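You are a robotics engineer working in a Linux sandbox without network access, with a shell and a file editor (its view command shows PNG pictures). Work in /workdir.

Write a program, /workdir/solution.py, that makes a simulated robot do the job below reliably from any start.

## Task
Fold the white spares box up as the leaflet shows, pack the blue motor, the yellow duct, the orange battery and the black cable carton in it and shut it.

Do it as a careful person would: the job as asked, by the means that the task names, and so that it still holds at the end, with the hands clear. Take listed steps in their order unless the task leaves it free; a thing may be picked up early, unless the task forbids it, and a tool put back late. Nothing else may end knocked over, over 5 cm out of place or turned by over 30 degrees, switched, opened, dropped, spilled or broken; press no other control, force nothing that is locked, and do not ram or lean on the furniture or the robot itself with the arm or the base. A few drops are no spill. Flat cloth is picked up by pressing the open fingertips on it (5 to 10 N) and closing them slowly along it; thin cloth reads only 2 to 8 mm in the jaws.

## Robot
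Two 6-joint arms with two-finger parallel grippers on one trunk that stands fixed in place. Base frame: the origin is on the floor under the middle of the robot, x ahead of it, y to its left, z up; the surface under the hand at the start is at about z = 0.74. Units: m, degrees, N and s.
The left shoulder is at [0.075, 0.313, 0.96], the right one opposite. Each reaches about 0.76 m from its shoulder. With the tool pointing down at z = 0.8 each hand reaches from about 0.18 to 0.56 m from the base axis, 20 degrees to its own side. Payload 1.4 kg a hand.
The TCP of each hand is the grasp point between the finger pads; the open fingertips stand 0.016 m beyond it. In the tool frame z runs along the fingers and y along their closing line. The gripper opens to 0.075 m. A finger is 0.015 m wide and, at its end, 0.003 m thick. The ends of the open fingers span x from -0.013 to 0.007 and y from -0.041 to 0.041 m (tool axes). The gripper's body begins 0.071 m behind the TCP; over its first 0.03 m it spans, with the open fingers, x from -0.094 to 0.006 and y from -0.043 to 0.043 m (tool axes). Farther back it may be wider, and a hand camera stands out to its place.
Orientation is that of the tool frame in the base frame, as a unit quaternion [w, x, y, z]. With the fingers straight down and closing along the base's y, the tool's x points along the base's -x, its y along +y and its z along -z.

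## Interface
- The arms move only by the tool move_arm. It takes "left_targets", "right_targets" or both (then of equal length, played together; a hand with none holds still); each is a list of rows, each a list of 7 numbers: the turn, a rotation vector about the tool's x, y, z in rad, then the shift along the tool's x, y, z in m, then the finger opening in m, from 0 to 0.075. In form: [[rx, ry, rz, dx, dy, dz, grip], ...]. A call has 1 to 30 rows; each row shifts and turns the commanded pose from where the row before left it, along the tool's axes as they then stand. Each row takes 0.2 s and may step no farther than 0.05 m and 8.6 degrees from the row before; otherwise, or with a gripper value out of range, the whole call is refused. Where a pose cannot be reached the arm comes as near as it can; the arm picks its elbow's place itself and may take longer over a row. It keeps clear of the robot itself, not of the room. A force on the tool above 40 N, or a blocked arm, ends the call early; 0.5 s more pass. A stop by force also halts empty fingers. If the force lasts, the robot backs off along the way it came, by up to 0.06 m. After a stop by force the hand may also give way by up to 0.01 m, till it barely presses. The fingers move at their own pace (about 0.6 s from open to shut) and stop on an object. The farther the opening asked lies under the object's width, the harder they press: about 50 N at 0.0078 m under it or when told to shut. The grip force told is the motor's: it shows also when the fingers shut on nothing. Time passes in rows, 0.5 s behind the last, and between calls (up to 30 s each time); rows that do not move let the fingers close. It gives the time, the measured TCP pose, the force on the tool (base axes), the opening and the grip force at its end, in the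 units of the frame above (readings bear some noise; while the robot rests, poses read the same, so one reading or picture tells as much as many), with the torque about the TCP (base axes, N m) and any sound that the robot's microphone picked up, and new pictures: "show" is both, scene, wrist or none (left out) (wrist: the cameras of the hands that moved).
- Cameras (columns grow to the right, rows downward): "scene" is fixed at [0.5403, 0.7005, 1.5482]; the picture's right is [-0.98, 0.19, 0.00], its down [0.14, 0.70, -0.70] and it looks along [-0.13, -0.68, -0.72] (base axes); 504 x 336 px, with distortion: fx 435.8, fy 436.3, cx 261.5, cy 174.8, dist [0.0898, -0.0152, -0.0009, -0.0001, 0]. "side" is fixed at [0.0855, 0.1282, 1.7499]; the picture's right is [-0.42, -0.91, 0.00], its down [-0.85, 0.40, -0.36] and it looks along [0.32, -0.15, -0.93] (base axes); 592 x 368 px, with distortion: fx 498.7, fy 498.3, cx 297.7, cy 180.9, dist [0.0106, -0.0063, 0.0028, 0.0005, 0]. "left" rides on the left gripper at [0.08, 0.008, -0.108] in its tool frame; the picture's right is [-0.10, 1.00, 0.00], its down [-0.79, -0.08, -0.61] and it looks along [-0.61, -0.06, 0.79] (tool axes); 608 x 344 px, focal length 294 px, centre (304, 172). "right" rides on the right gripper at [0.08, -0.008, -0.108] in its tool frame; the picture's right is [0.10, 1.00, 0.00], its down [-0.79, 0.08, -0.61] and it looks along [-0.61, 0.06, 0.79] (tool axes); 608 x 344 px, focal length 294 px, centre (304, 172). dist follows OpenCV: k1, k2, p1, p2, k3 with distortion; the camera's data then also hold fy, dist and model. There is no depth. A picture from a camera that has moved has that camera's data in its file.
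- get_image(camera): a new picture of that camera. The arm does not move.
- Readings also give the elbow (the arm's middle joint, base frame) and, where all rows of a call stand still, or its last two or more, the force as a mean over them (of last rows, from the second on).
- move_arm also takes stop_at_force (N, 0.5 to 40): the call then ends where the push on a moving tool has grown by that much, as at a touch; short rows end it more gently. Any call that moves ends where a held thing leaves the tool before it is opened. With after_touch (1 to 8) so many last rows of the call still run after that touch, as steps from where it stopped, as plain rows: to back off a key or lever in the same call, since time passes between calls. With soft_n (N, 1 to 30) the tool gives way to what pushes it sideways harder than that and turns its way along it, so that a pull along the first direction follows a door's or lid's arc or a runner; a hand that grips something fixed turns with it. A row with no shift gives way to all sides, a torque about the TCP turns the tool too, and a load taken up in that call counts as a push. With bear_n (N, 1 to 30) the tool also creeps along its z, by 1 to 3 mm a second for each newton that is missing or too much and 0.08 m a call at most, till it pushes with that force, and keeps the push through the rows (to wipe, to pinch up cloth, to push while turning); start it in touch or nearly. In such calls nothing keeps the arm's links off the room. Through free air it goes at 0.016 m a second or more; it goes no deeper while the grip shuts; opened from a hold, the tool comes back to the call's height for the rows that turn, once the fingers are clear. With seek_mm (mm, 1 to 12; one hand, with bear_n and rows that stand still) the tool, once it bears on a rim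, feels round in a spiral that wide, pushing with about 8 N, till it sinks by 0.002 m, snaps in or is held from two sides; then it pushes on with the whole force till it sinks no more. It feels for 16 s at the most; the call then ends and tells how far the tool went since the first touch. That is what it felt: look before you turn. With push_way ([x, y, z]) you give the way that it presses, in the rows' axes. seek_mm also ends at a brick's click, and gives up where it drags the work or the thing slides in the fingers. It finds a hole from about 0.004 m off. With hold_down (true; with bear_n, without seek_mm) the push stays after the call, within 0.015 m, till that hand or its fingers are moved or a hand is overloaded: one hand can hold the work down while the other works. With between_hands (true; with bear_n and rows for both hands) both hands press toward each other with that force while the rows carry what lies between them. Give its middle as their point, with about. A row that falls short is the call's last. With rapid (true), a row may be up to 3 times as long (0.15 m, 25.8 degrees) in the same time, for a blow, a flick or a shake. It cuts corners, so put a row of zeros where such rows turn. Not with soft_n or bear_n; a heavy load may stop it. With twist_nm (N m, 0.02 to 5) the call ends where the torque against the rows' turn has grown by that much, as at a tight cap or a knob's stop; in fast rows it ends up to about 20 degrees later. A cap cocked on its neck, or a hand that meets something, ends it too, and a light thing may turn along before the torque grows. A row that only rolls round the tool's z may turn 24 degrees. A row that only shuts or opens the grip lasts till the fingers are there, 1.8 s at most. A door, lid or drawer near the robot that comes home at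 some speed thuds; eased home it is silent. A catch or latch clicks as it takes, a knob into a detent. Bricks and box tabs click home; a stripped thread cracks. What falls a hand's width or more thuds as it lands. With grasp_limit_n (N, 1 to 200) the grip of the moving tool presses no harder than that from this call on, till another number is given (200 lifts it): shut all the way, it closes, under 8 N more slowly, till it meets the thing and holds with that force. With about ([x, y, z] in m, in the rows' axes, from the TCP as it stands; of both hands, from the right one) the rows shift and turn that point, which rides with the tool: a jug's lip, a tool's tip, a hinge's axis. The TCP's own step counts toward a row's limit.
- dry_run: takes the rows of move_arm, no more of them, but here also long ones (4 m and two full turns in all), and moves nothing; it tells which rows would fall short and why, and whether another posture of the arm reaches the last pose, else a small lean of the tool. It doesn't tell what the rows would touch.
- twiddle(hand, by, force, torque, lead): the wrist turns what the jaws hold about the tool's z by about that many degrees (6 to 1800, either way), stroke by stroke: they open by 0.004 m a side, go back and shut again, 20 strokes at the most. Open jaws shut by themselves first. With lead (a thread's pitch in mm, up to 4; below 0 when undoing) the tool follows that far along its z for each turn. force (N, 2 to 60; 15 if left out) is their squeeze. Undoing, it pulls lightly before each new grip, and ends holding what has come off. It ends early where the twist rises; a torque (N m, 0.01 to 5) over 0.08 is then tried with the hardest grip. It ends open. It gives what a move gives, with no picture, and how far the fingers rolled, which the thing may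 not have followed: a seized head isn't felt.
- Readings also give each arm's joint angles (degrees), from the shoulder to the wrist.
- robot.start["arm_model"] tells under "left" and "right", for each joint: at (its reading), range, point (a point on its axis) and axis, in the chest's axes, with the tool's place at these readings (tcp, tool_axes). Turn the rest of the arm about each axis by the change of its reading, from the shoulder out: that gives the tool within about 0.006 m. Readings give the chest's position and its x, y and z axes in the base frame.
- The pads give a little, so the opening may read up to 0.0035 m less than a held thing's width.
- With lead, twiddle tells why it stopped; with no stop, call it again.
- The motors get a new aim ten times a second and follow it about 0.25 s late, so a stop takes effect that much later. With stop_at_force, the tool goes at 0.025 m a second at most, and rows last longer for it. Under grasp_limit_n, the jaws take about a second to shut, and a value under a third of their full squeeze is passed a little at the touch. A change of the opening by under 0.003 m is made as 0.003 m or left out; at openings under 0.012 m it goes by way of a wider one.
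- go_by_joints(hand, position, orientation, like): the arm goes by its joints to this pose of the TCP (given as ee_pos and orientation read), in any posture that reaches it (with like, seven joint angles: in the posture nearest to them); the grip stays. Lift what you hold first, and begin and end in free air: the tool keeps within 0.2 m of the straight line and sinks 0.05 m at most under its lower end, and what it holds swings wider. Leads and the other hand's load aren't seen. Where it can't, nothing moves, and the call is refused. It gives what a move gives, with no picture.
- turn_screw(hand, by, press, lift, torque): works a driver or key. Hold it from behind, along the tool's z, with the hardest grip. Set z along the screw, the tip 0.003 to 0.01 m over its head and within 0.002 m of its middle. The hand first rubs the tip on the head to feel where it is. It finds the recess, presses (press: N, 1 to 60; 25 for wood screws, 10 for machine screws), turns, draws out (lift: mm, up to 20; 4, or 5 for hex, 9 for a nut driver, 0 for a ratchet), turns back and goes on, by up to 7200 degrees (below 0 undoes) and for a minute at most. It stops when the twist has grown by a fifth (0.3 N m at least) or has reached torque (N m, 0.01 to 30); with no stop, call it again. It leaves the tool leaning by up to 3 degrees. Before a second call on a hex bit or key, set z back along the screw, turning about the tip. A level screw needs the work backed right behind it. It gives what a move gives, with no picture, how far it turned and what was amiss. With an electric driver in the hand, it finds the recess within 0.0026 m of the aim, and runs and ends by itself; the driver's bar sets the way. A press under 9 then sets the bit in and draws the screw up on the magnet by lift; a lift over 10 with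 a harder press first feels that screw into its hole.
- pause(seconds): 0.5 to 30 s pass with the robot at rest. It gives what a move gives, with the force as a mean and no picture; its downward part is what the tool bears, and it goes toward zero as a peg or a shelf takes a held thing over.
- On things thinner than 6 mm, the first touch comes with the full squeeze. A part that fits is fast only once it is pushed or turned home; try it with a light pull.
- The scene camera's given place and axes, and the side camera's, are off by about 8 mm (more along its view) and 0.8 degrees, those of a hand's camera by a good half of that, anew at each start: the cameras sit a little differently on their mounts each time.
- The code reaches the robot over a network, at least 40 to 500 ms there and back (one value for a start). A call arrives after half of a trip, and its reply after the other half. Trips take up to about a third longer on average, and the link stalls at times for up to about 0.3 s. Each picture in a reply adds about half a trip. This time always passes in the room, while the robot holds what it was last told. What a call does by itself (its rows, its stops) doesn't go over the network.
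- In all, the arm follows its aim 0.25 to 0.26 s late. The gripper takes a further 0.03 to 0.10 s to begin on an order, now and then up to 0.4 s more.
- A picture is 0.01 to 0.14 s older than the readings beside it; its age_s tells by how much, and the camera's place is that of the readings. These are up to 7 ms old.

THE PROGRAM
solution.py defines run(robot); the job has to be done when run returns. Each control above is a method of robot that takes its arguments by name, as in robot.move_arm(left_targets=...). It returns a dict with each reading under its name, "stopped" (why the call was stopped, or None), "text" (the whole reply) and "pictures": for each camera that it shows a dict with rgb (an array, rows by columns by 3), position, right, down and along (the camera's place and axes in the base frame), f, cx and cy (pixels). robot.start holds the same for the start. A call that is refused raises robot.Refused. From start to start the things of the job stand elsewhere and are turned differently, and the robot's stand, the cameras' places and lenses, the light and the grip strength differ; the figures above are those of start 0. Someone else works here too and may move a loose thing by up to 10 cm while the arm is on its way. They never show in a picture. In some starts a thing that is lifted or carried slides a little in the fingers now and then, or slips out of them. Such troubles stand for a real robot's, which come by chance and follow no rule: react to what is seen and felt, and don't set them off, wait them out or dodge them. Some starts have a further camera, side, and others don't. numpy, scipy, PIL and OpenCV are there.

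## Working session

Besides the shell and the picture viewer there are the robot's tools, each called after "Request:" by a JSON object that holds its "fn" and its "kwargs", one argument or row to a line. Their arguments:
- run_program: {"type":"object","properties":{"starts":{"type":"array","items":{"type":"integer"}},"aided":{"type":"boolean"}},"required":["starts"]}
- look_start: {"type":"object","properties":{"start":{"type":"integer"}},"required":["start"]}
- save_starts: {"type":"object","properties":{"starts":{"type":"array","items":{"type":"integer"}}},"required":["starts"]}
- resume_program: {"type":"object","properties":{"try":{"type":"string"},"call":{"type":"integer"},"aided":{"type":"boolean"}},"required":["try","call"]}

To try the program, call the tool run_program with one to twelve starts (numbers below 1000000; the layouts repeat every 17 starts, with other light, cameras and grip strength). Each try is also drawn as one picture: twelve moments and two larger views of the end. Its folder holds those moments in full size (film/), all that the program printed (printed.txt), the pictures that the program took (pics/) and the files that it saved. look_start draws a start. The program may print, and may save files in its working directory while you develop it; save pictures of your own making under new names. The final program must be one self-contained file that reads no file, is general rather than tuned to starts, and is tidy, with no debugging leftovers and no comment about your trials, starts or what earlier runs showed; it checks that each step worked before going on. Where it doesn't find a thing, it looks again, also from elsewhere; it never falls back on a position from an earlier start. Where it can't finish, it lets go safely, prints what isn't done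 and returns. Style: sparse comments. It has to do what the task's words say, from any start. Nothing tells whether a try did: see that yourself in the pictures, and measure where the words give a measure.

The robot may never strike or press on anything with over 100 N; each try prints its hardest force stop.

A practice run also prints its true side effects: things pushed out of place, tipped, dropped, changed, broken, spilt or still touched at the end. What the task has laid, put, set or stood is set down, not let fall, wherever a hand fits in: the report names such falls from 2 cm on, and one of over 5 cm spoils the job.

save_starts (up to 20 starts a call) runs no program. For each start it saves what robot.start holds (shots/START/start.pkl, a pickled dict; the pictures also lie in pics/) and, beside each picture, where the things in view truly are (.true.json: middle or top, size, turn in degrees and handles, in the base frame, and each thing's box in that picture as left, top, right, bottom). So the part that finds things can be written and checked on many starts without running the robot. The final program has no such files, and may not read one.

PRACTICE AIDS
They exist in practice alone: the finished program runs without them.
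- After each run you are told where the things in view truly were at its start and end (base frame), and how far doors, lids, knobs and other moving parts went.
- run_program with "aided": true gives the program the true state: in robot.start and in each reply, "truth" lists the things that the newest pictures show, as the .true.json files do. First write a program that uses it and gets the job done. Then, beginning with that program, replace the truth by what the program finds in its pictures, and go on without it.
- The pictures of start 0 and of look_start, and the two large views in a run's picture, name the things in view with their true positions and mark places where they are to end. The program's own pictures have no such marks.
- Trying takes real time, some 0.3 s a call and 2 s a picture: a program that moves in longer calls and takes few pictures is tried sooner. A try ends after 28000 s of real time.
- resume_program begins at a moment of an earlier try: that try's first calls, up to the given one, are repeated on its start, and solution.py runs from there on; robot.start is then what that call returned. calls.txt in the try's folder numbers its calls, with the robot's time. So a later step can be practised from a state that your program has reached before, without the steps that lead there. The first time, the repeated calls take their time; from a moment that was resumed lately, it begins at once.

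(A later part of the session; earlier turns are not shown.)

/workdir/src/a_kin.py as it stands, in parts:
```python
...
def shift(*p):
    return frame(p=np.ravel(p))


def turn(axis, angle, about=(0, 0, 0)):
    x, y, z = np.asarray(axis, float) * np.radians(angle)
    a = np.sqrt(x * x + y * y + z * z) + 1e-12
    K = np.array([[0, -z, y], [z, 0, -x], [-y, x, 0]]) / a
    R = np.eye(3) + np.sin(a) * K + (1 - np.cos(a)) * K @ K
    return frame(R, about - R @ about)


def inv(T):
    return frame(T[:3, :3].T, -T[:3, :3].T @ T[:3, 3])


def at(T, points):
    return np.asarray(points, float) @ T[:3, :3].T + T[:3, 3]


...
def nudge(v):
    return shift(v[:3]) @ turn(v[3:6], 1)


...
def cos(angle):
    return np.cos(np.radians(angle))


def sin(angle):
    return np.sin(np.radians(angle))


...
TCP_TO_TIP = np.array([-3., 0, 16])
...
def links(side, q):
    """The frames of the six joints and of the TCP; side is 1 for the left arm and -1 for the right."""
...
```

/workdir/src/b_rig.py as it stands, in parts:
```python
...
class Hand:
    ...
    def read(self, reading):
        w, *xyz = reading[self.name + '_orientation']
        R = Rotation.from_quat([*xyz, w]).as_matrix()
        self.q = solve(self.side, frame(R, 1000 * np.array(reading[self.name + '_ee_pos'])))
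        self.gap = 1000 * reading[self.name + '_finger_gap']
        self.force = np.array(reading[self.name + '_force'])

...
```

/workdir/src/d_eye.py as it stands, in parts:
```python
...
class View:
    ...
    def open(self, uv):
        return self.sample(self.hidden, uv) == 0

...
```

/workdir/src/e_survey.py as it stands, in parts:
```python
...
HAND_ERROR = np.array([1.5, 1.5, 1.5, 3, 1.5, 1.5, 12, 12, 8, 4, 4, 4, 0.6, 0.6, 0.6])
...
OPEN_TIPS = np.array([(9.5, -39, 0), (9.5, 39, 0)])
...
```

```bash
cd /workdir; cat dev/v2.py dev/v3.py dev/v4.py; ls runs | tail -30; ls runs/048_start0 runs/048_start0/pics; cat old/src1/dbg.py
```

```text
import pickle,json,glob,time,sys,types
exec(compile(open('/workdir/solution.py').read(),'/workdir/solution.py','exec'))
def draw(view,box,zoom=2):
    I=view.rgb[...,::-1]*(1-0.3*view.hidden[...,None]*[0,1,1]); I=cv2.resize(np.uint8(I),None,fx=zoom,fy=zoom,interpolation=cv2.INTER_CUBIC)
    e=edges(view,box); s=support(view,box)[1]
    for u,k in zip(e.uv,s): cv2.circle(I,tuple(np.int32((u+.5)*zoom)),1,(0,255,0) if k>0 else (0,0,255),-1)
    return I
def tile(ims,n):
    H=max(i.shape[0] for i in ims);W=max(i.shape[1] for i in ims)
    ims=[np.pad(i,((0,H-i.shape[0]),(0,W-i.shape[1]),(0,0))) for i in ims]; ims+=[ims[0]*0]*(-len(ims)%n)
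    return np.vstack([np.hstack(ims[i:i+n]) for i in range(0,len(ims),n)])
def unpack_views(rig,packed):
    out=[]
    for name,pic,arms in packed:
        for h,(q,g) in zip(rig.hands,arms): h.q,h.gap=q,g
        out.append(rig.view(name,pic))
    return out
def load_survey(path):
    D=pickle.load(open(path,'rb')); rig=Rig(types.SimpleNamespace(start=D['start'])); TRUTH.clear(); TRUTH.update(D['truth'])
    return rig,unpack_views(rig,D['views'])
if __name__=='__main__':
  for s in sys.argv[1:]:
    rig,views=load_survey(f'runs/048_start{s}/survey.pkl'); t0=time.time()
    blank=find_blank([v for v in views if not v.hand][:4]); x=calibrate(rig,views,blank)
    print(s,where(rig.box.pose)-where(true_box().pose),round(time.time()-t0,1))
    for h in rig.hands: print('  ',h.fix)
    r=[]
    for v in views:
        e=match(v,rig.box,2); d=((v.pixels(rig.box.placed(e.panels,e.points))-e.uv)*e.normals).sum(1); sp=support(v,rig.box)[1]
        r.append(f'{len(sp)}/{sp.mean():.1f}/{np.sqrt((d**2).mean()):.1f}')
    print('  ',*r)
  cv2.imwrite('v/a.png',tile([draw(v,rig.box,1) for v in views if v.hand][:9],3))
exec(open('dev/v2.py').read().split("if __name__")[0])
out=[]
for s in (0,2,5,7,11,14):
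    rig,views=load_survey(f'runs/048_start{s}/survey.pkl')
    blank=find_blank([v for v in views if not v.hand][:4]); x=calibrate(rig,views,blank); box=rig.box
    for h in rig.hands:
        rows=[]; prev=None
        for v in views:
            if v.hand is not h: continue
            st=v.eye; e,sd=refine([v],lambda e:(box,[st@nudge(e)]),np.zeros(6),np.array([10.,10,10,3,3,3]),(10,6,3,2,2))
            m=match(v,box,2); d=((v.pixels(box.placed(m.panels,m.points))-m.uv)*m.normals).sum(1)
            rows.append(dict(q=v.q,prev=prev,eye=v.eye,sd=sd,n=len(d),rms=np.sqrt((d**2).mean()),pts=box.placed(m.panels,m.points),uv=m.uv,nrm=m.normals,f=v.focal[0])); prev=v.q
            if s in (0,14): print(s,h.name,v.q,len(d),round(rows[-1]['rms'],2),(v.eye@inv(h.eye(v.q))@h.pose(v.q)-h.pose(v.q))[:3,3],spin(inv(h.pose(v.q))@v.eye@inv(h.eye(v.q))@h.pose(v.q)),round(v.picture['age_s'],2))
        out.append(dict(s=s,side=h.side,mount=h.mount,rows=rows,fix=h.fix,tips=fingertips([v for v in views if v.hand is h])))
pickle.dump(out,open('v/cal2.pkl','wb'))
exec(open('dev/v2.py').read().split("if __name__")[0])
D=pickle.load(open('v/cal2.pkl','rb'))
def grav(side,q):
    F=links(-1,q); ms=[(1,(F[1][:3,3]+F[2][:3,3])/2,1.0),(2,(F[2][:3,3]+F[3][:3,3])/2,0.9),(3,F[4][:3,3],0.45),(4,at(F[5],(0,0,20)),0.4),(5,at(F[5],(5,0,80)),0.7)]
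    return np.array([sum(np.cross(p-F[j][:3,3],-9.8*m*Z)@(F[j][:3,:3]@JOINTS[j][1]) for k,p,m in ms if k>=j) for j in range(6)])/1000
for d in D:
    for r in d['rows']:
        r['g']=grav(d['side'],r['q']); r['dir']=np.zeros(6) if r['prev'] is None else np.tanh(r['q']-r['prev'])
print(np.array([r['g'] for r in D[0]['rows']]).round(2))
G={'sag':(6,1),'gsign':(6,.5),'dir':(6,.3),'f':(1,.02),'c':(2,3),'k1':(1,.05),'bias':(1,1),'gain':(6,.02),'tilt':(3,1),'sin':(12,1)}
def fit(d,use):
    sig=np.r_[HAND_ERROR,np.concatenate([[G[k][1]]*G[k][0] for k in use] or [[]])]
    def res(x,tipw=2):
        p={k:np.zeros(G[k][0]) for k in G}; i=15
        for k in use: p[k]=x[i:i+G[k][0]]; i+=G[k][0]
        def px(eye,pts,f):
            c=at(inv(eye),pts); u=c[:,:2]/c[:,2:]; u=u*(1+p['k1']*(u**2).sum(1)[:,None])
            return u*f*(1+p['f'])+[303.5,171.5]+p['c']
        out=[]
        for r in d['rows']:
            q=r['q']+x[:6]+p['sag']*r['g']/[1,5,3,1,1,1]+p['gsign']*np.tanh(r['g']/0.1)+p['dir']*r['dir']+p['gain']*(r['q']-[30,25,95,45,90,0])+p['sin'][:6]*np.sin(np.radians(2*r['q']))+p['sin'][6:]*np.cos(np.radians(2*r['q']))
            eye=shift(x[6:9])@turn(p['tilt'],1,(60,300*d['side'],900))@links(d['side'],q)[-1]@shift(TCP_TO_TIP)@d['mount']@nudge(x[9:15])
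            out.append((((px(eye,r['pts'],r['f'])-r['uv'])*r['nrm']).sum(1)+p['bias'])[::3])
        return np.r_[np.concatenate(out),tipw*(px(d['mount']@nudge(x[9:15]),OPEN_TIPS,293.7)-d['tips']).ravel(),x/sig]
    x0=np.zeros(len(sig)); x0[:15]=d['fix']
    r=least_squares(res,x0,x_scale=sig,loss='soft_l1'); e=res(r.x)[:-len(sig)-4]
    return np.sqrt((e**2).mean()),r.x
np.set_printoptions(precision=2)
for use in eval(sys.argv[1]):
    R=[fit(d,use) for d in D]; Xs=np.array([r[1] for r in R])
    print(use,np.array([r[0] for r in R]),'\n    mean',Xs.mean(0)[15:],'\n    sd',Xs.std(0)[15:])
024_start13
025_start13
026_start13
027_start13
028_start13
029_start13
030_start13
031_start13
032_start13
033_start13
034_start13
035_start13
036_start13
037_start13
038_start13
039_start13
040_start13
041_start13
042_start13
043_start13
044_start13
045_start13
046_start13
047_start13
048_start0
048_start11
048_start14
048_start2
048_start5
048_start7
runs/048_start0:
calls.txt
film
film.png
pics
printed.txt
solution.py
survey.pkl

runs/048_start0/pics:
000_left.json
000_left.png
000_right.json
000_right.png
000_scene.json
000_scene.png
000_side.json
000_side.png
002_scene.json
002_scene.png
003_side.json
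003_side.png
007_left.json
007_left.png
010_left.json
010_left.png
015_left.json
015_left.png
018_left.json
018_left.png
022_left.json
022_left.png
026_left.json
026_left.png
030_left.json
030_left.png
033_left.json
033_left.png
034_scene.json
034_scene.png
035_side.json
035_side.png
038_right.json
038_right.png
042_right.json
042_right.png
046_right.json
046_right.png
049_right.json
049_right.png
053_right.json
053_right.png
057_right.json
057_right.png
061_right.json
061_right.png
064_right.json
064_right.png
065_scene.json
065_scene.png
066_side.json
066_side.png

import pickle, os, sys
np.set_printoptions(precision=1, suppress=True, linewidth=200)
PARTS = ['left side', 'right side', 'left front ear', 'right front ear', 'left back ear', 'right back ear', 'front wall', 'wall top', 'inner wall', 'back wall', 'lid', 'left lid wing', 'right lid wing', 'lid flap']
SHORT = dict(zip(PARTS, 'LS RS LF RF LB RB FW WT IW BW LID LW RW FL'.split()))
MINE = {p: p.replace('lid wing', 'wing').replace('lid flap', 'flap') for p in PARTS}
STRICT = [True]; LOG = []; TRUTH = {}
def note(reply):
    for t in reply.get('truth') or []: TRUTH[t['name']] = t
def debug(rig):
    r = rig.reply; note(r)
    for line in r['text'].splitlines():
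        if any(w in line for w in ('sound', 'heard', 'reach', 'clear', 'click', 'thud')): print('  !', line[:200])
    if r['stopped']: print("  ! stopped", r["stopped"][:60], r["stopped"][130:330])
    LOG.append({h.name: (h.q, h.aim.copy(), h.force, h.gap) for h in rig.hands} | {'truth': r.get('truth')})
def angles():
    return {MINE[p]: TRUTH['white spares box ' + p]['now'] for p in PARTS if 'white spares box ' + p in TRUTH}
def true_box():
    b = TRUTH['white spares box']
    return Box(shift(b['centre'][0] * 1000, b['centre'][1] * 1000, TABLE) @ turn(Z, b['yaw']), angles())
def brief(skip="LF RF LB RB LW RW".split()):
    b = TRUTH.get('white spares box')
    if not b: return ''
    return f"[{b['centre'][0]*1000:.0f} {b['centre'][1]*1000:.0f} {b['centre'][2]*1000:.0f} y{b['yaw']:.0f} t{b['tilt']}] " + ' '.join('%s=%.1f' % (SHORT[p], TRUTH['white spares box ' + p]['now']) for p in PARTS if SHORT[p] not in skip and abs(TRUTH.get('white spares box ' + p, {'now': 0})['now']) > 0.7)
def run(robot):
    note(robot.start)
    try:
        main(robot)
    finally:
        pickle.dump(LOG, open('log.pkl', 'wb'))
def harness(robot):
    rig = Rig(robot); L, R = rig.left, rig.right
    L.fix[:9] = [-0.6, -0.1, 0.3, -1.8, 0, 0.8, -7.9, -3.6, 3.1]
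    R.fix[:9] = [0.6, 0.4, 0, -4.1, 1, 0.4, -15.2, -3.3, 3.0]
    for h in rig.hands: h.rest()
    return rig, L, R
BASE = [0]
def mark(rig, name):
    n = BASE[0] + len(LOG)
    pickle.dump(([(h.fix, h.aim, h.goal._asdict()) for h in rig.hands], TRUTH, n), open(name + '.pkl', 'wb'))
    print('MARK', name, 'time', rig.reply['time'], 'call', n)
def restore(rig, path, base=0):
    hands, truth, *n = pickle.load(open('/workdir/runs/' + path + '.pkl', 'rb'))
    BASE[0] = n[0] if n else base
    TRUTH.update(truth); note(rig.robot.start)
    for h, (fix, aim, goal) in zip(rig.hands, hands): h.fix, h.aim, h.goal, h.grip = fix, aim, Way(**goal), goal['grip']
FAKE = False
def pretend(**a):
    if FAKE:
        for p in PARTS:
            if SHORT[p] in a: TRUTH['white spares box ' + p] = dict(now=a[SHORT[p]])
        if 'pose' in a:
            T = a['pose']; TRUTH['white spares box'] = dict(centre=T[:3, 3] / 1000, yaw=heading(T[:3, 0]), tilt=0)
```

View /workdir/runs/048_start7/film.png

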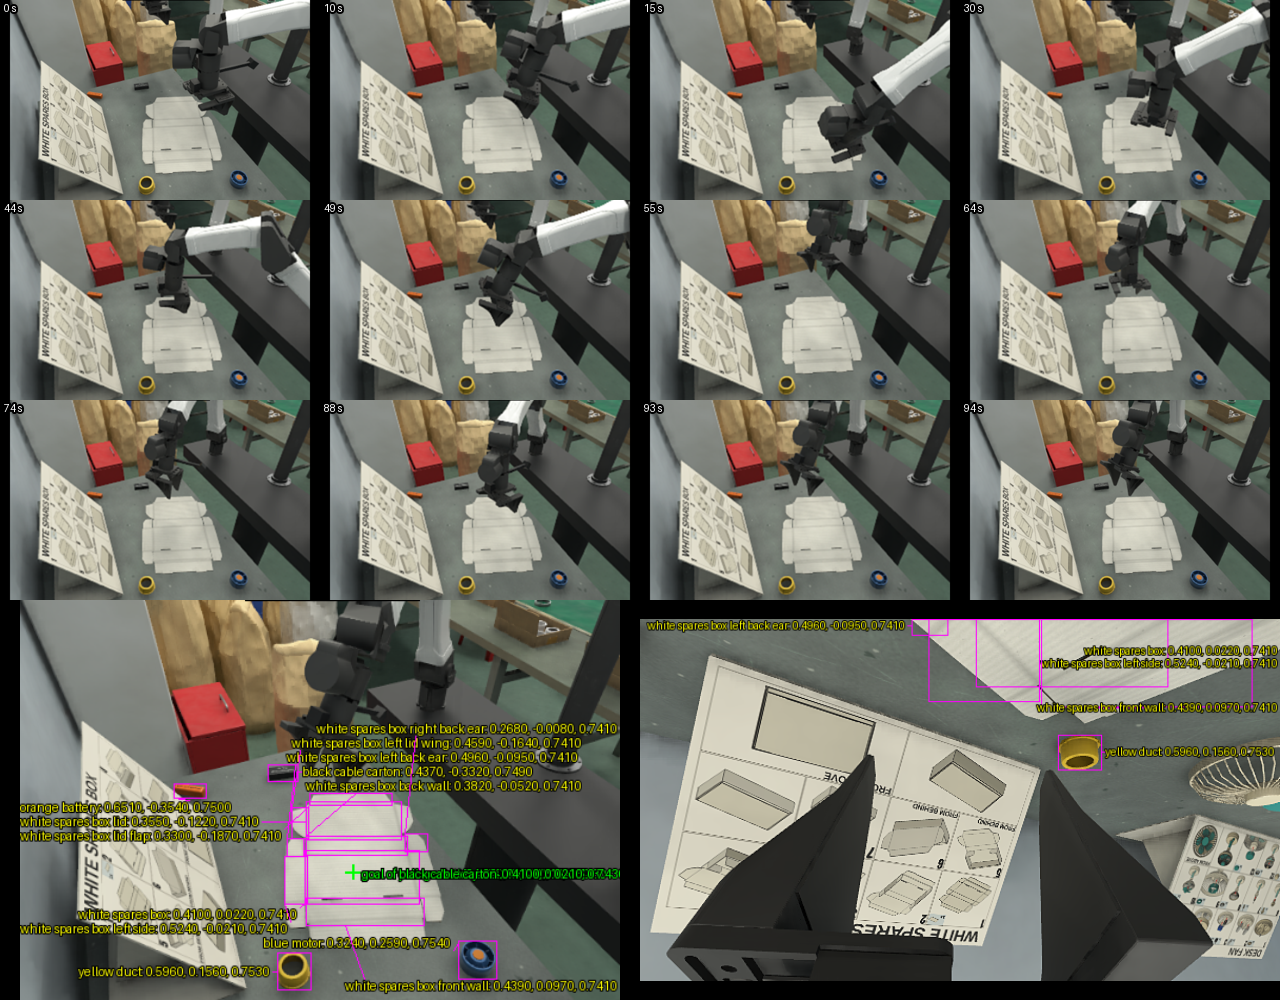

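```bash
cd /workdir; cat dev/e1.py dev/e2.py dev/e3.py; cat dev/e5.py | head -60
```

```text
def main(robot):
    rig,L,R=harness(robot)
    box=true_box();B=box.pose
    loc=lambda h,pt=(0,0,0):at(inv(true_box().pose)@h.pose(),pt)
    def press(h,x,y,f=22,**k):
        T=lambda z:B@tool((x,y,z),90,**k)
        rig.move({h:[Way(T(60),0),T(8)]});rig.move({h:[T(2),Way(T(3),0,-f*Z)]},60);print('press',loc(h),h.push(),h.force)
    def lift(h):
        rig.move({h:[Way(h.goal.pose),shift(0,0,60)@h.goal.pose]})
    press(L,-116,0)
    pad=np.array([0,-37.5,0])
    def edge(a,d,n,t,roll):
        C=box.bent({'left side':-a}).crease('left side');C=B@turn(Y,-a,(-101.5,0,1.5))
        T=B@tool(at(inv(B)@C,(143+d,0,-0.5)),90,0,roll)@shift(-pad);F=C[:3,:3]@[-n,0,t]
        return Way(T,75,F,np.cross(T[:3,:3]@pad,F))
    w=edge(0,7,0,0,10);rig.move({R:[Way(shift(0,0,40)@w.pose,75),shift(0,0,8)@w.pose]});rig.settle(R)
    rig.move({R:[edge(0,7,0,-7,10)]},30);print(loc(R,pad));rig.move({R:[edge(0,0,3,-5,10),edge(0,-3,6,-4,10),edge(0,-3,5,0,10)]},30);print(loc(R,pad),R.push(),brief())
    for a in (2,10,20,30,38,10):
        rig.move({R:[edge(a,-3,5,0.8,10-a*0.2)]},50);print(a,loc(R,pad),R.push(),brief())
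    rig.move({R:[edge(6,0,1,0,10),edge(6,10,0,0,10),shift(0,0,60)@edge(6,20,0,0,10).pose]},50);lift(L);print(brief())
    mark(rig,'a')
    box=true_box();B=box.pose
    rig.move({L:[Way(B@tool((-150,0,70),90,0,-30),75)]})
    press(R,40,0,25,roll=15)
    pad=np.array([0,37.5,0])
    def under(a,r,z,f,roll):
        C=box.bent({'left side':a}).crease('left side')
        T=B@tool(at(inv(B)@C,(0,r,z)),90,0,roll)@shift(-pad);F=C[:3,2]*f
        return Way(T,75,F,np.cross(T[:3,:3]@pad,F))
    w=under(0,50,0.5,0,-35);rig.move({L:[shift(0,0,8)@w.pose]});rig.settle(L)
    rig.move({L:[under(0,50,0,-2,-35),under(0,34,0,-2,-35)]},30);print(loc(L,pad),L.push(),brief())
    for a in (15,25,35,45,55,65,75):
        rig.move({L:[under(a,33,-1.5,min(a/25,1)*4.5,-35)]},30);print(a,loc(L,pad),L.push(),brief())
    rig.move({L:[under(50,33,-1.5,0,-35),under(30,36,-1.5,0,-35)]},30);print(loc(L,pad),L.push(),brief())
    rig.move({L:[under(40,60,-1.5,0,-35)]},60);lift(R);rig.move({R:[B@tool((200,0,120),90)]});print(brief())
    mark(rig,'b')
    def pinch(a,r,g,f=0,m=0):
        C=box.bent({'left side':a}).crease('left side')
        return Way(B@tool(at(inv(B)@C,(0,r,0)),90,0,a-90),g,-f*Z,m*C[:3,0])
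    for to,wait in ((90,0),(90,20),(105,0),(120,0),(135,0),(150,0),(90,0),(60,0),(115,0),(115,0)):
        box=true_box();B=box.pose;a=box.angles['left side']
        rig.move({L:[pinch(a,55,30),pinch(a,18,30)]},80);rig.settle(L)
        rig.move({L:[pinch(a,18,0),pinch(a,18,0)]},60);g=L.gap
        s=np.sign(to-a)
        rig.move({L:[pinch(b,18,0,4,180*np.clip((b-a)/25,-1,1)) for b in np.linspace(a,to,9)]},60);print(to,'gap %.1f'%g,loc(L),L.push(),brief())
        if wait: rig.take(robot.pause(seconds=wait))
        b=to-s*min(22,abs(to-a))
        rig.move({L:[pinch(b,18,0,2),pinch(b,18,30),pinch(b,55,30)]},60);print('   ->',brief())
def main(robot):
    rig=Rig(robot);L,R=rig.left,rig.right;restore(rig,'013_start13/b')
    box=true_box();B=box.pose
    loc=lambda h,pt=(0,0,0):at(inv(true_box().pose)@h.pose(),pt)
    def press(h,x,y,f=22,**k):
        T=lambda z:B@tool((x,y,z),90,**k)
        rig.move({h:[Way(T(60),0),T(8)]});rig.move({h:[T(2),Way(T(3),0,-f*Z)]},60)
    press(R,135,0,20,roll=30)
    def pinch(a,r,g,f=0,m=0,z=0):
        C=box.bent({'left side':a}).crease('left side')
        return Way(B@tool(at(inv(B)@C,(0,r,z)),90,0,a-90),g,-f*Z,m*C[:3,0])
    def hold(t):
        while t>0: rig.take(robot.pause(seconds=min(t,30)));t-=30
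    import time
    for to,wait in ((90,0),(90,5),(90,10),(90,30),(90,60),(90,180),(125,0),(125,60)):
        box=true_box();B=box.pose;a=box.angles['left side'];t0=time.time()
        rig.move({L:[pinch(a,55,30),pinch(a,22,30)]},80)
        rig.move({L:[pinch(a,22,0),pinch(a,22,0)]+[pinch(b,22,0,2,5.5*(b-a)) for b in np.linspace(a,to,6)]},80);m=angles()['left side']
        hold(wait)
        rig.move({L:[pinch(b,22,0,2,5.5*(b-a)) for b in np.linspace(to,a+3,6)]+[pinch(a+3,22,30),pinch(a+3,55,30)]},80);x=angles()['left side']
        hold(20);print(to,wait,'max',m,'rest',x,'later',angles()['left side'],brief(),time.time()-t0)
    a=angles()['left side']
    rig.move({R:[Way(R.goal.pose),shift(0,-60,60)@R.goal.pose]})
    def shove(a,f):
        C=box.bent({'left side':a}).crease('left side')
        return Way(B@tool(at(inv(B)@C,(0,30,-3.5)),90,0,np.interp(a,[90,180],[-25,0])),0,f*C[:3,2])
    rig.move({L:[Way(shove(40,0).pose@shift(0,0,-40),0),shove(40,0),shove(a,0)]})
    press(R,135,0,30,roll=30)
    for b in (100,120,140,160,175):
        rig.move({L:[shove(b,(b-max(a,0.55*b))*5.5/30)]},50);print(b,loc(L),L.push(),brief())
    for wait,f in ((0,18),(0,30),(30,18),(120,18)):
        rig.move({L:[shove(175,f)]},50);hold(wait);print(brief(),L.push())
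        rig.move({L:[shove(b,max(b-110,0)*5.5/30) for b in (160,140,120,100,80)]},50);print(wait,f,'->',brief());hold(10);print(brief())
        rig.move({L:[shove(b,max(b-110,0)*5.5/30) for b in (100,120,140,160)]},50)
def main(robot):
    rig,L,R=harness(robot)
    box=true_box();B=box.pose;n='right side';s=1
    loc=lambda h,s=1:at(inv(B)@h.pose(),(0,-s*h.gap/2,0))
    press(rig,L,B@tool((-45,0,2),90,0,-20),32)
    f=lambda *a,**k:finger(box,n,*a,s=s,**k)
    g=30
    print(f(0,50,-1.5,10,g).pose)
    rig.move({R:[Way(shift(0,0,40)@f(0,50,-1.5,10,g).pose,g),f(0,50,5,10,g),f(0,50,-1.5,10,g,down=7)]},100);print(loc(R))
    N=9
    rig.move({R:[f(0,41,-1.5,10,g,down=5,inward=4),f(0,38,-1.5,10,g,down=4,inward=N)]},30);print(loc(R),R.push(),brief())
    for a in (5,10,15,20,25,30,35):
        rig.move({R:[f(a,38,-1.5,10,g,inward=N,across=moment(n,a)/41.5)]},30);print(a,loc(R),R.push(),brief())
        if a>7 and angles()[n]<4: break
    rig.move({R:[f(10,38,-1.5,10,g,inward=4),f(10,40,-1.5,10,g),f(10,52,-1.5,20,g)]},30);print(loc(R),brief())
    if angles()[n]<3: return
    rig.move({R:[f(0,52,-1.5,35,g,down=4),f(0,34,-1.5,35,g,down=2,inward=2)]},40);print(loc(R),brief())
    sl=lambda a:np.interp(a,[70,150],[35,10])
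    zz=lambda a:np.interp(a,[90,150],[-1.5,-4])
    for a in (15,30,45,60,75,90,105,120,135,150):
        rig.move({R:[f(a,32,zz(a),sl(a),g,across=moment(n,a)/32+np.interp(a,[135,150],[0,10]))]},50);print(a,loc(R),R.push(),brief())
    rig.take(robot.pause(seconds=4));print(brief())
    rig.move({R:[f(a,32,zz(a),sl(a),g,across=max(a-87,0)*5.3/32) for a in (135,120,105,90,80)]+[f(80,60,-1.5,10,g)]},60);print(brief())
    mark(rig,'a')
    def pinch(a,r,g,m=0):
        C=box.bent({n:a}).crease(n)
        return Way(B@tool(at(inv(B)@C,(0,r,0)),90,0,90-a),g,0*Z,m*C[:3,0])
    for d in (-5,-10,-20):
        a=angles()[n];to=a+d
        rig.move({R:[pinch(a,55,30),pinch(a,24,30),pinch(a,24,0),pinch(a,24,0),pinch(to,24,0,5*d)]},100);m=angles()[n]
        rig.move({R:[pinch(to,24,30),pinch(to,55,30)]},100);print('from',a,'forced',m,'rest',angles()[n])
    a=angles()[n];to=100
    rig.move({R:[pinch(a,55,30),pinch(a,24,30),pinch(a,24,0),pinch(a,24,0),pinch(to,24,0,150)]},100);m=angles()[n]
    rig.move({R:[pinch(85,24,0,50),pinch(70,24,40),pinch(70,55,40)]},100);print('from',a,'forced',m,'rest',angles()[n])
def whole_lift(rig, h, holder, sg, N, slant, top, g=30):
    """h lifts the edge at sg*X; holder stands on the opposite flap."""
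    box = true_box(); far = 'left side' if sg > 0 else 'right side'; near = 'right side' if sg > 0 else 'left side'
    press(rig, holder, box.pose @ tool((-122 * sg, 0, 2), 90, 0, -10 * sg), 24)
    s = sg
    C = box.bent({near: 0}).crease(near); out, upv = C[:3, 1], C[:3, 2]
    R = C[:3, :3] @ turn(X, -slant)[:3, :3] @ np.diag([s, -s, -1])
    pad = np.array([0, -s * g / 2, 0])
    def f(a, r, z, inward=0, upward=0):
        B = C @ turn(X, a, (0, -203, 0))
        F = -inward * B[:3, 1] + upward * B[:3, 2]
        return Way(frame(R, at(B, (0, r, z - 1.5))) @ shift(-pad), g, F, np.cross(R @ pad, F))
    def now():
        b = true_box(); a = b.angles[far]
        B = C @ turn(X, a, (0, -203, 0)) @ turn(X, b.angles[near])
        return at(inv(B), at(h.pose(), pad)) + [0, 0, 1.5]
    travel(rig, {h: up(f(0, 48, 0), 60)})
    rig.move({h: [f(0, 48, 6)]}, 200); rig.settle(h, within=1.5)
    rig.move({h: [f(0, 48, 0), f(0, 47, 0, 0, -6)]}, 25)
    z0 = now()[2]
    work(rig, h, [f(0, 41, z0, 2, -3), f(0, 38, z0, N + 1, -3)], 20)
    print('edge', now(), z0, h.push(), brief())
    for a in range(5, top + 1, 5):
        work(rig, h, [f(a, 38, z0, N, 0.5)], 50)
        p = now(); print('  lift', a, p, h.push(), brief())
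        if true_box().angles[far] < a - 10: break
    work(rig, h, [f(b, 38, z0, N * 0.7) for b in np.linspace(a, 2, 4)] + [f(2, 50, z0)], 80)
    print('lifted', brief())
    rig.move({x: [Way(x.goal.pose), shift(0, 0, 60) @ x.goal.pose] for x in (h, holder)}, 200)

def slide(rig, h, T, N, way):
    press(rig, h, T, N)
    p0 = h.pose()[:3, 3]
    for F in (2, 4, 6, 8, 10, 12):
        rig.move({h: [Way(T, 0, -N * Z + F * way)]}, 40)
        a = (h.pose()[:3, 3] - p0) @ way
        rig.take(rig.robot.pause(seconds=1))
        print('  slide', F, round(a, 1), round((h.pose()[:3, 3] - p0) @ way, 1), h.push(), brief())
        if a > 20: break
    lift(rig, h)

def main(robot):
    rig,L,R=harness(robot)
    box = true_box()
    press(rig, L, box.pose @ tool((-70, 0, 2), 90, 0, -25), 30)
    slide(rig, R, box.pose @ tool((90, 0, 2), 90), 10, -box.pose[:3, 0])
    slide(rig, R, box.pose @ tool((190, -70, -1), 90), 10, -box.pose[:3, 0])
    lift(rig, L)
    mark(rig, 'a')
    whole_lift(rig, R, L, 1, 5, 10, 45)
    whole_lift(rig, L, R, -1, 5, 10, 45)
    mark(rig, 'b')
```

```bash
cd /workdir; cat > dev/v5.py <<'EOF'
exec(open('dev/v2.py').read().split("if __name__")[0])
D=pickle.load(open('v/cal2.pkl','rb'))
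for d in D:
    for r in d['rows']:
        r['dir']=np.zeros(6) if r['prev'] is None else np.tanh(r['q']-r['prev'])
def basis(q):
    pitch=q[1]+q[2]+q[3]; B=np.zeros((7,6))
    B[0,1]=sin(q[1]); B[1,1]=sin(q[1]+q[2]); B[2,2]=sin(q[1]+q[2]); B[3,3]=sin(pitch); B[4,4]=cos(q[4]); B[5,4]=np.tanh(cos(q[4])/0.1); B[6,3]=np.tanh(sin(pitch)/0.1)
    return B
G={'a':(1,1),'b':(1,1),'c':(1,1),'d':(1,1),'e':(1,1),'f':(1,.5),'g':(1,.5),'dir':(1,.3),'bias':(1,1),'tx':(1,1),'ty':(1,1),'foc':(1,.02)}
def fit(d,use,fixed={}):
    sig=np.r_[HAND_ERROR,[G[k][1] for k in use]]
    def res(x,tipw=2):
        p={k:0. for k in G}|fixed
        for k,v in zip(use,x[15:]): p[k]=p[k]+v
        def px(eye,pts,f):
            c=at(inv(eye),pts); u=c[:,:2]/c[:,2:]
            return u*f*(1+p['foc'])+[303.5,171.5]
        out=[]
        for r in d['rows']:
            q=r['q']+x[:6]+np.array([p[k] for k in 'abcdefg'])@basis(r['q'])+p['dir']*r['dir']*np.eye(6)[0]
            eye=shift(x[6:9])@turn((p['tx'],p['ty'],0),1,(60,300*d['side'],900))@links(d['side'],q)[-1]@shift(TCP_TO_TIP)@d['mount']@nudge(x[9:15])
            out.append((((px(eye,r['pts'],r['f'])-r['uv'])*r['nrm']).sum(1)+p['bias'])[::3])
        return np.r_[np.concatenate(out),tipw*(px(d['mount']@nudge(x[9:15]),OPEN_TIPS,293.7)-d['tips']).ravel(),x/sig]
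    x0=np.zeros(len(sig)); x0[:15]=d['fix']
    r=least_squares(res,x0,x_scale=sig,loss='soft_l1'); e=res(r.x)[:-len(sig)-4]
    return np.sqrt((e**2).mean()),r.x
np.set_printoptions(precision=2)
for use,fixed in eval(sys.argv[1]):
    use=use.split()
    R=[fit(d,use,fixed) for d in D]; Xs=np.array([r[1] for r in R])
    print(use,fixed,np.array([r[0] for r in R]),'\n    mean',Xs.mean(0),'\n    sd',Xs.std(0))
EOF
time python dev/v5.py "[('a b c d e f g dir bias tx ty',{}),('d e dir bias tx ty',{}),('d f dir bias tx ty',{}),('e f dir bias tx ty foc',{})]"
```

```text
['a', 'b', 'c', 'd', 'e', 'f', 'g', 'dir', 'bias', 'tx', 'ty'] {} [0.48 0.48 0.51 0.49 0.5  0.57 0.55 0.47 0.5  0.51 0.48 0.54] 
    mean [ 0.39  0.52  0.53  1.58  0.35  0.53  5.75  0.22  1.29 -0.82 -0.14  1.98 -0.25  0.07  0.04  0.26  0.24  0.19  1.05  1.16 -0.05  0.17 -0.17  0.2   0.07 -1.08] 
    sd [0.38 0.51 0.41 2.63 0.77 1.91 9.67 3.92 3.43 2.43 2.8  4.44 0.28 0.24 0.26 0.23 0.4  0.28 0.18 0.15 0.08 0.12 0.03 0.08 0.25 0.38]
['d', 'e', 'dir', 'bias', 'tx', 'ty'] {} [0.56 0.49 0.54 0.54 0.55 0.59 0.59 0.5  0.5  0.54 0.5  0.56] 
    mean [ 0.3   1.39 -0.14  2.15  0.32  0.42  3.66  0.14  0.38 -0.86  0.06  2.06 -0.16  0.09  0.03  1.03  0.88 -0.16  0.22  0.06 -1.22] 
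    sd [0.34 0.61 0.45 2.43 0.76 1.93 9.56 4.78 2.39 2.45 2.73 4.42 0.29 0.22 0.26 0.17 0.24 0.02 0.08 0.27 0.4 ]
['d', 'f', 'dir', 'bias', 'tx', 'ty'] {} [0.62 0.52 0.57 0.59 0.58 0.64 0.61 0.53 0.54 0.57 0.57 0.61] 
    mean [ 0.34  0.81 -0.2   2.28  0.44  0.41  3.41  0.07 -0.86 -0.87  0.19  1.29 -0.17  0.09  0.01  0.93  0.13 -0.15  0.23  0.06 -0.79] 
    sd [0.32 0.59 0.48 2.45 0.75 1.96 9.78 4.87 2.52 2.44 2.78 4.4  0.28 0.23 0.24 0.2  0.07 0.03 0.08 0.24 0.42]
['e', 'f', 'dir', 'bias', 'tx', 'ty', 'foc'] {} [0.66 0.65 0.64 0.62 0.65 0.67 0.7  0.61 0.58 0.66 0.6  0.65] 
    mean [ 0.18  0.19  0.96  1.8   0.06  0.24  6.11  0.24  1.17 -0.83  0.3   2.15 -0.19  0.08  0.02  0.48  0.06 -0.12  0.25  0.03 -0.73 -0.01] 
    sd [0.34 0.57 0.37 2.43 0.75 1.88 9.66 4.09 2.23 2.57 2.66 4.41 0.29 0.23 0.25 0.3  0.05 0.03 0.07 0.49 0.44 0.  ]
real	0m20.494s
user	0m26.924s
sys	0m0.263s
```

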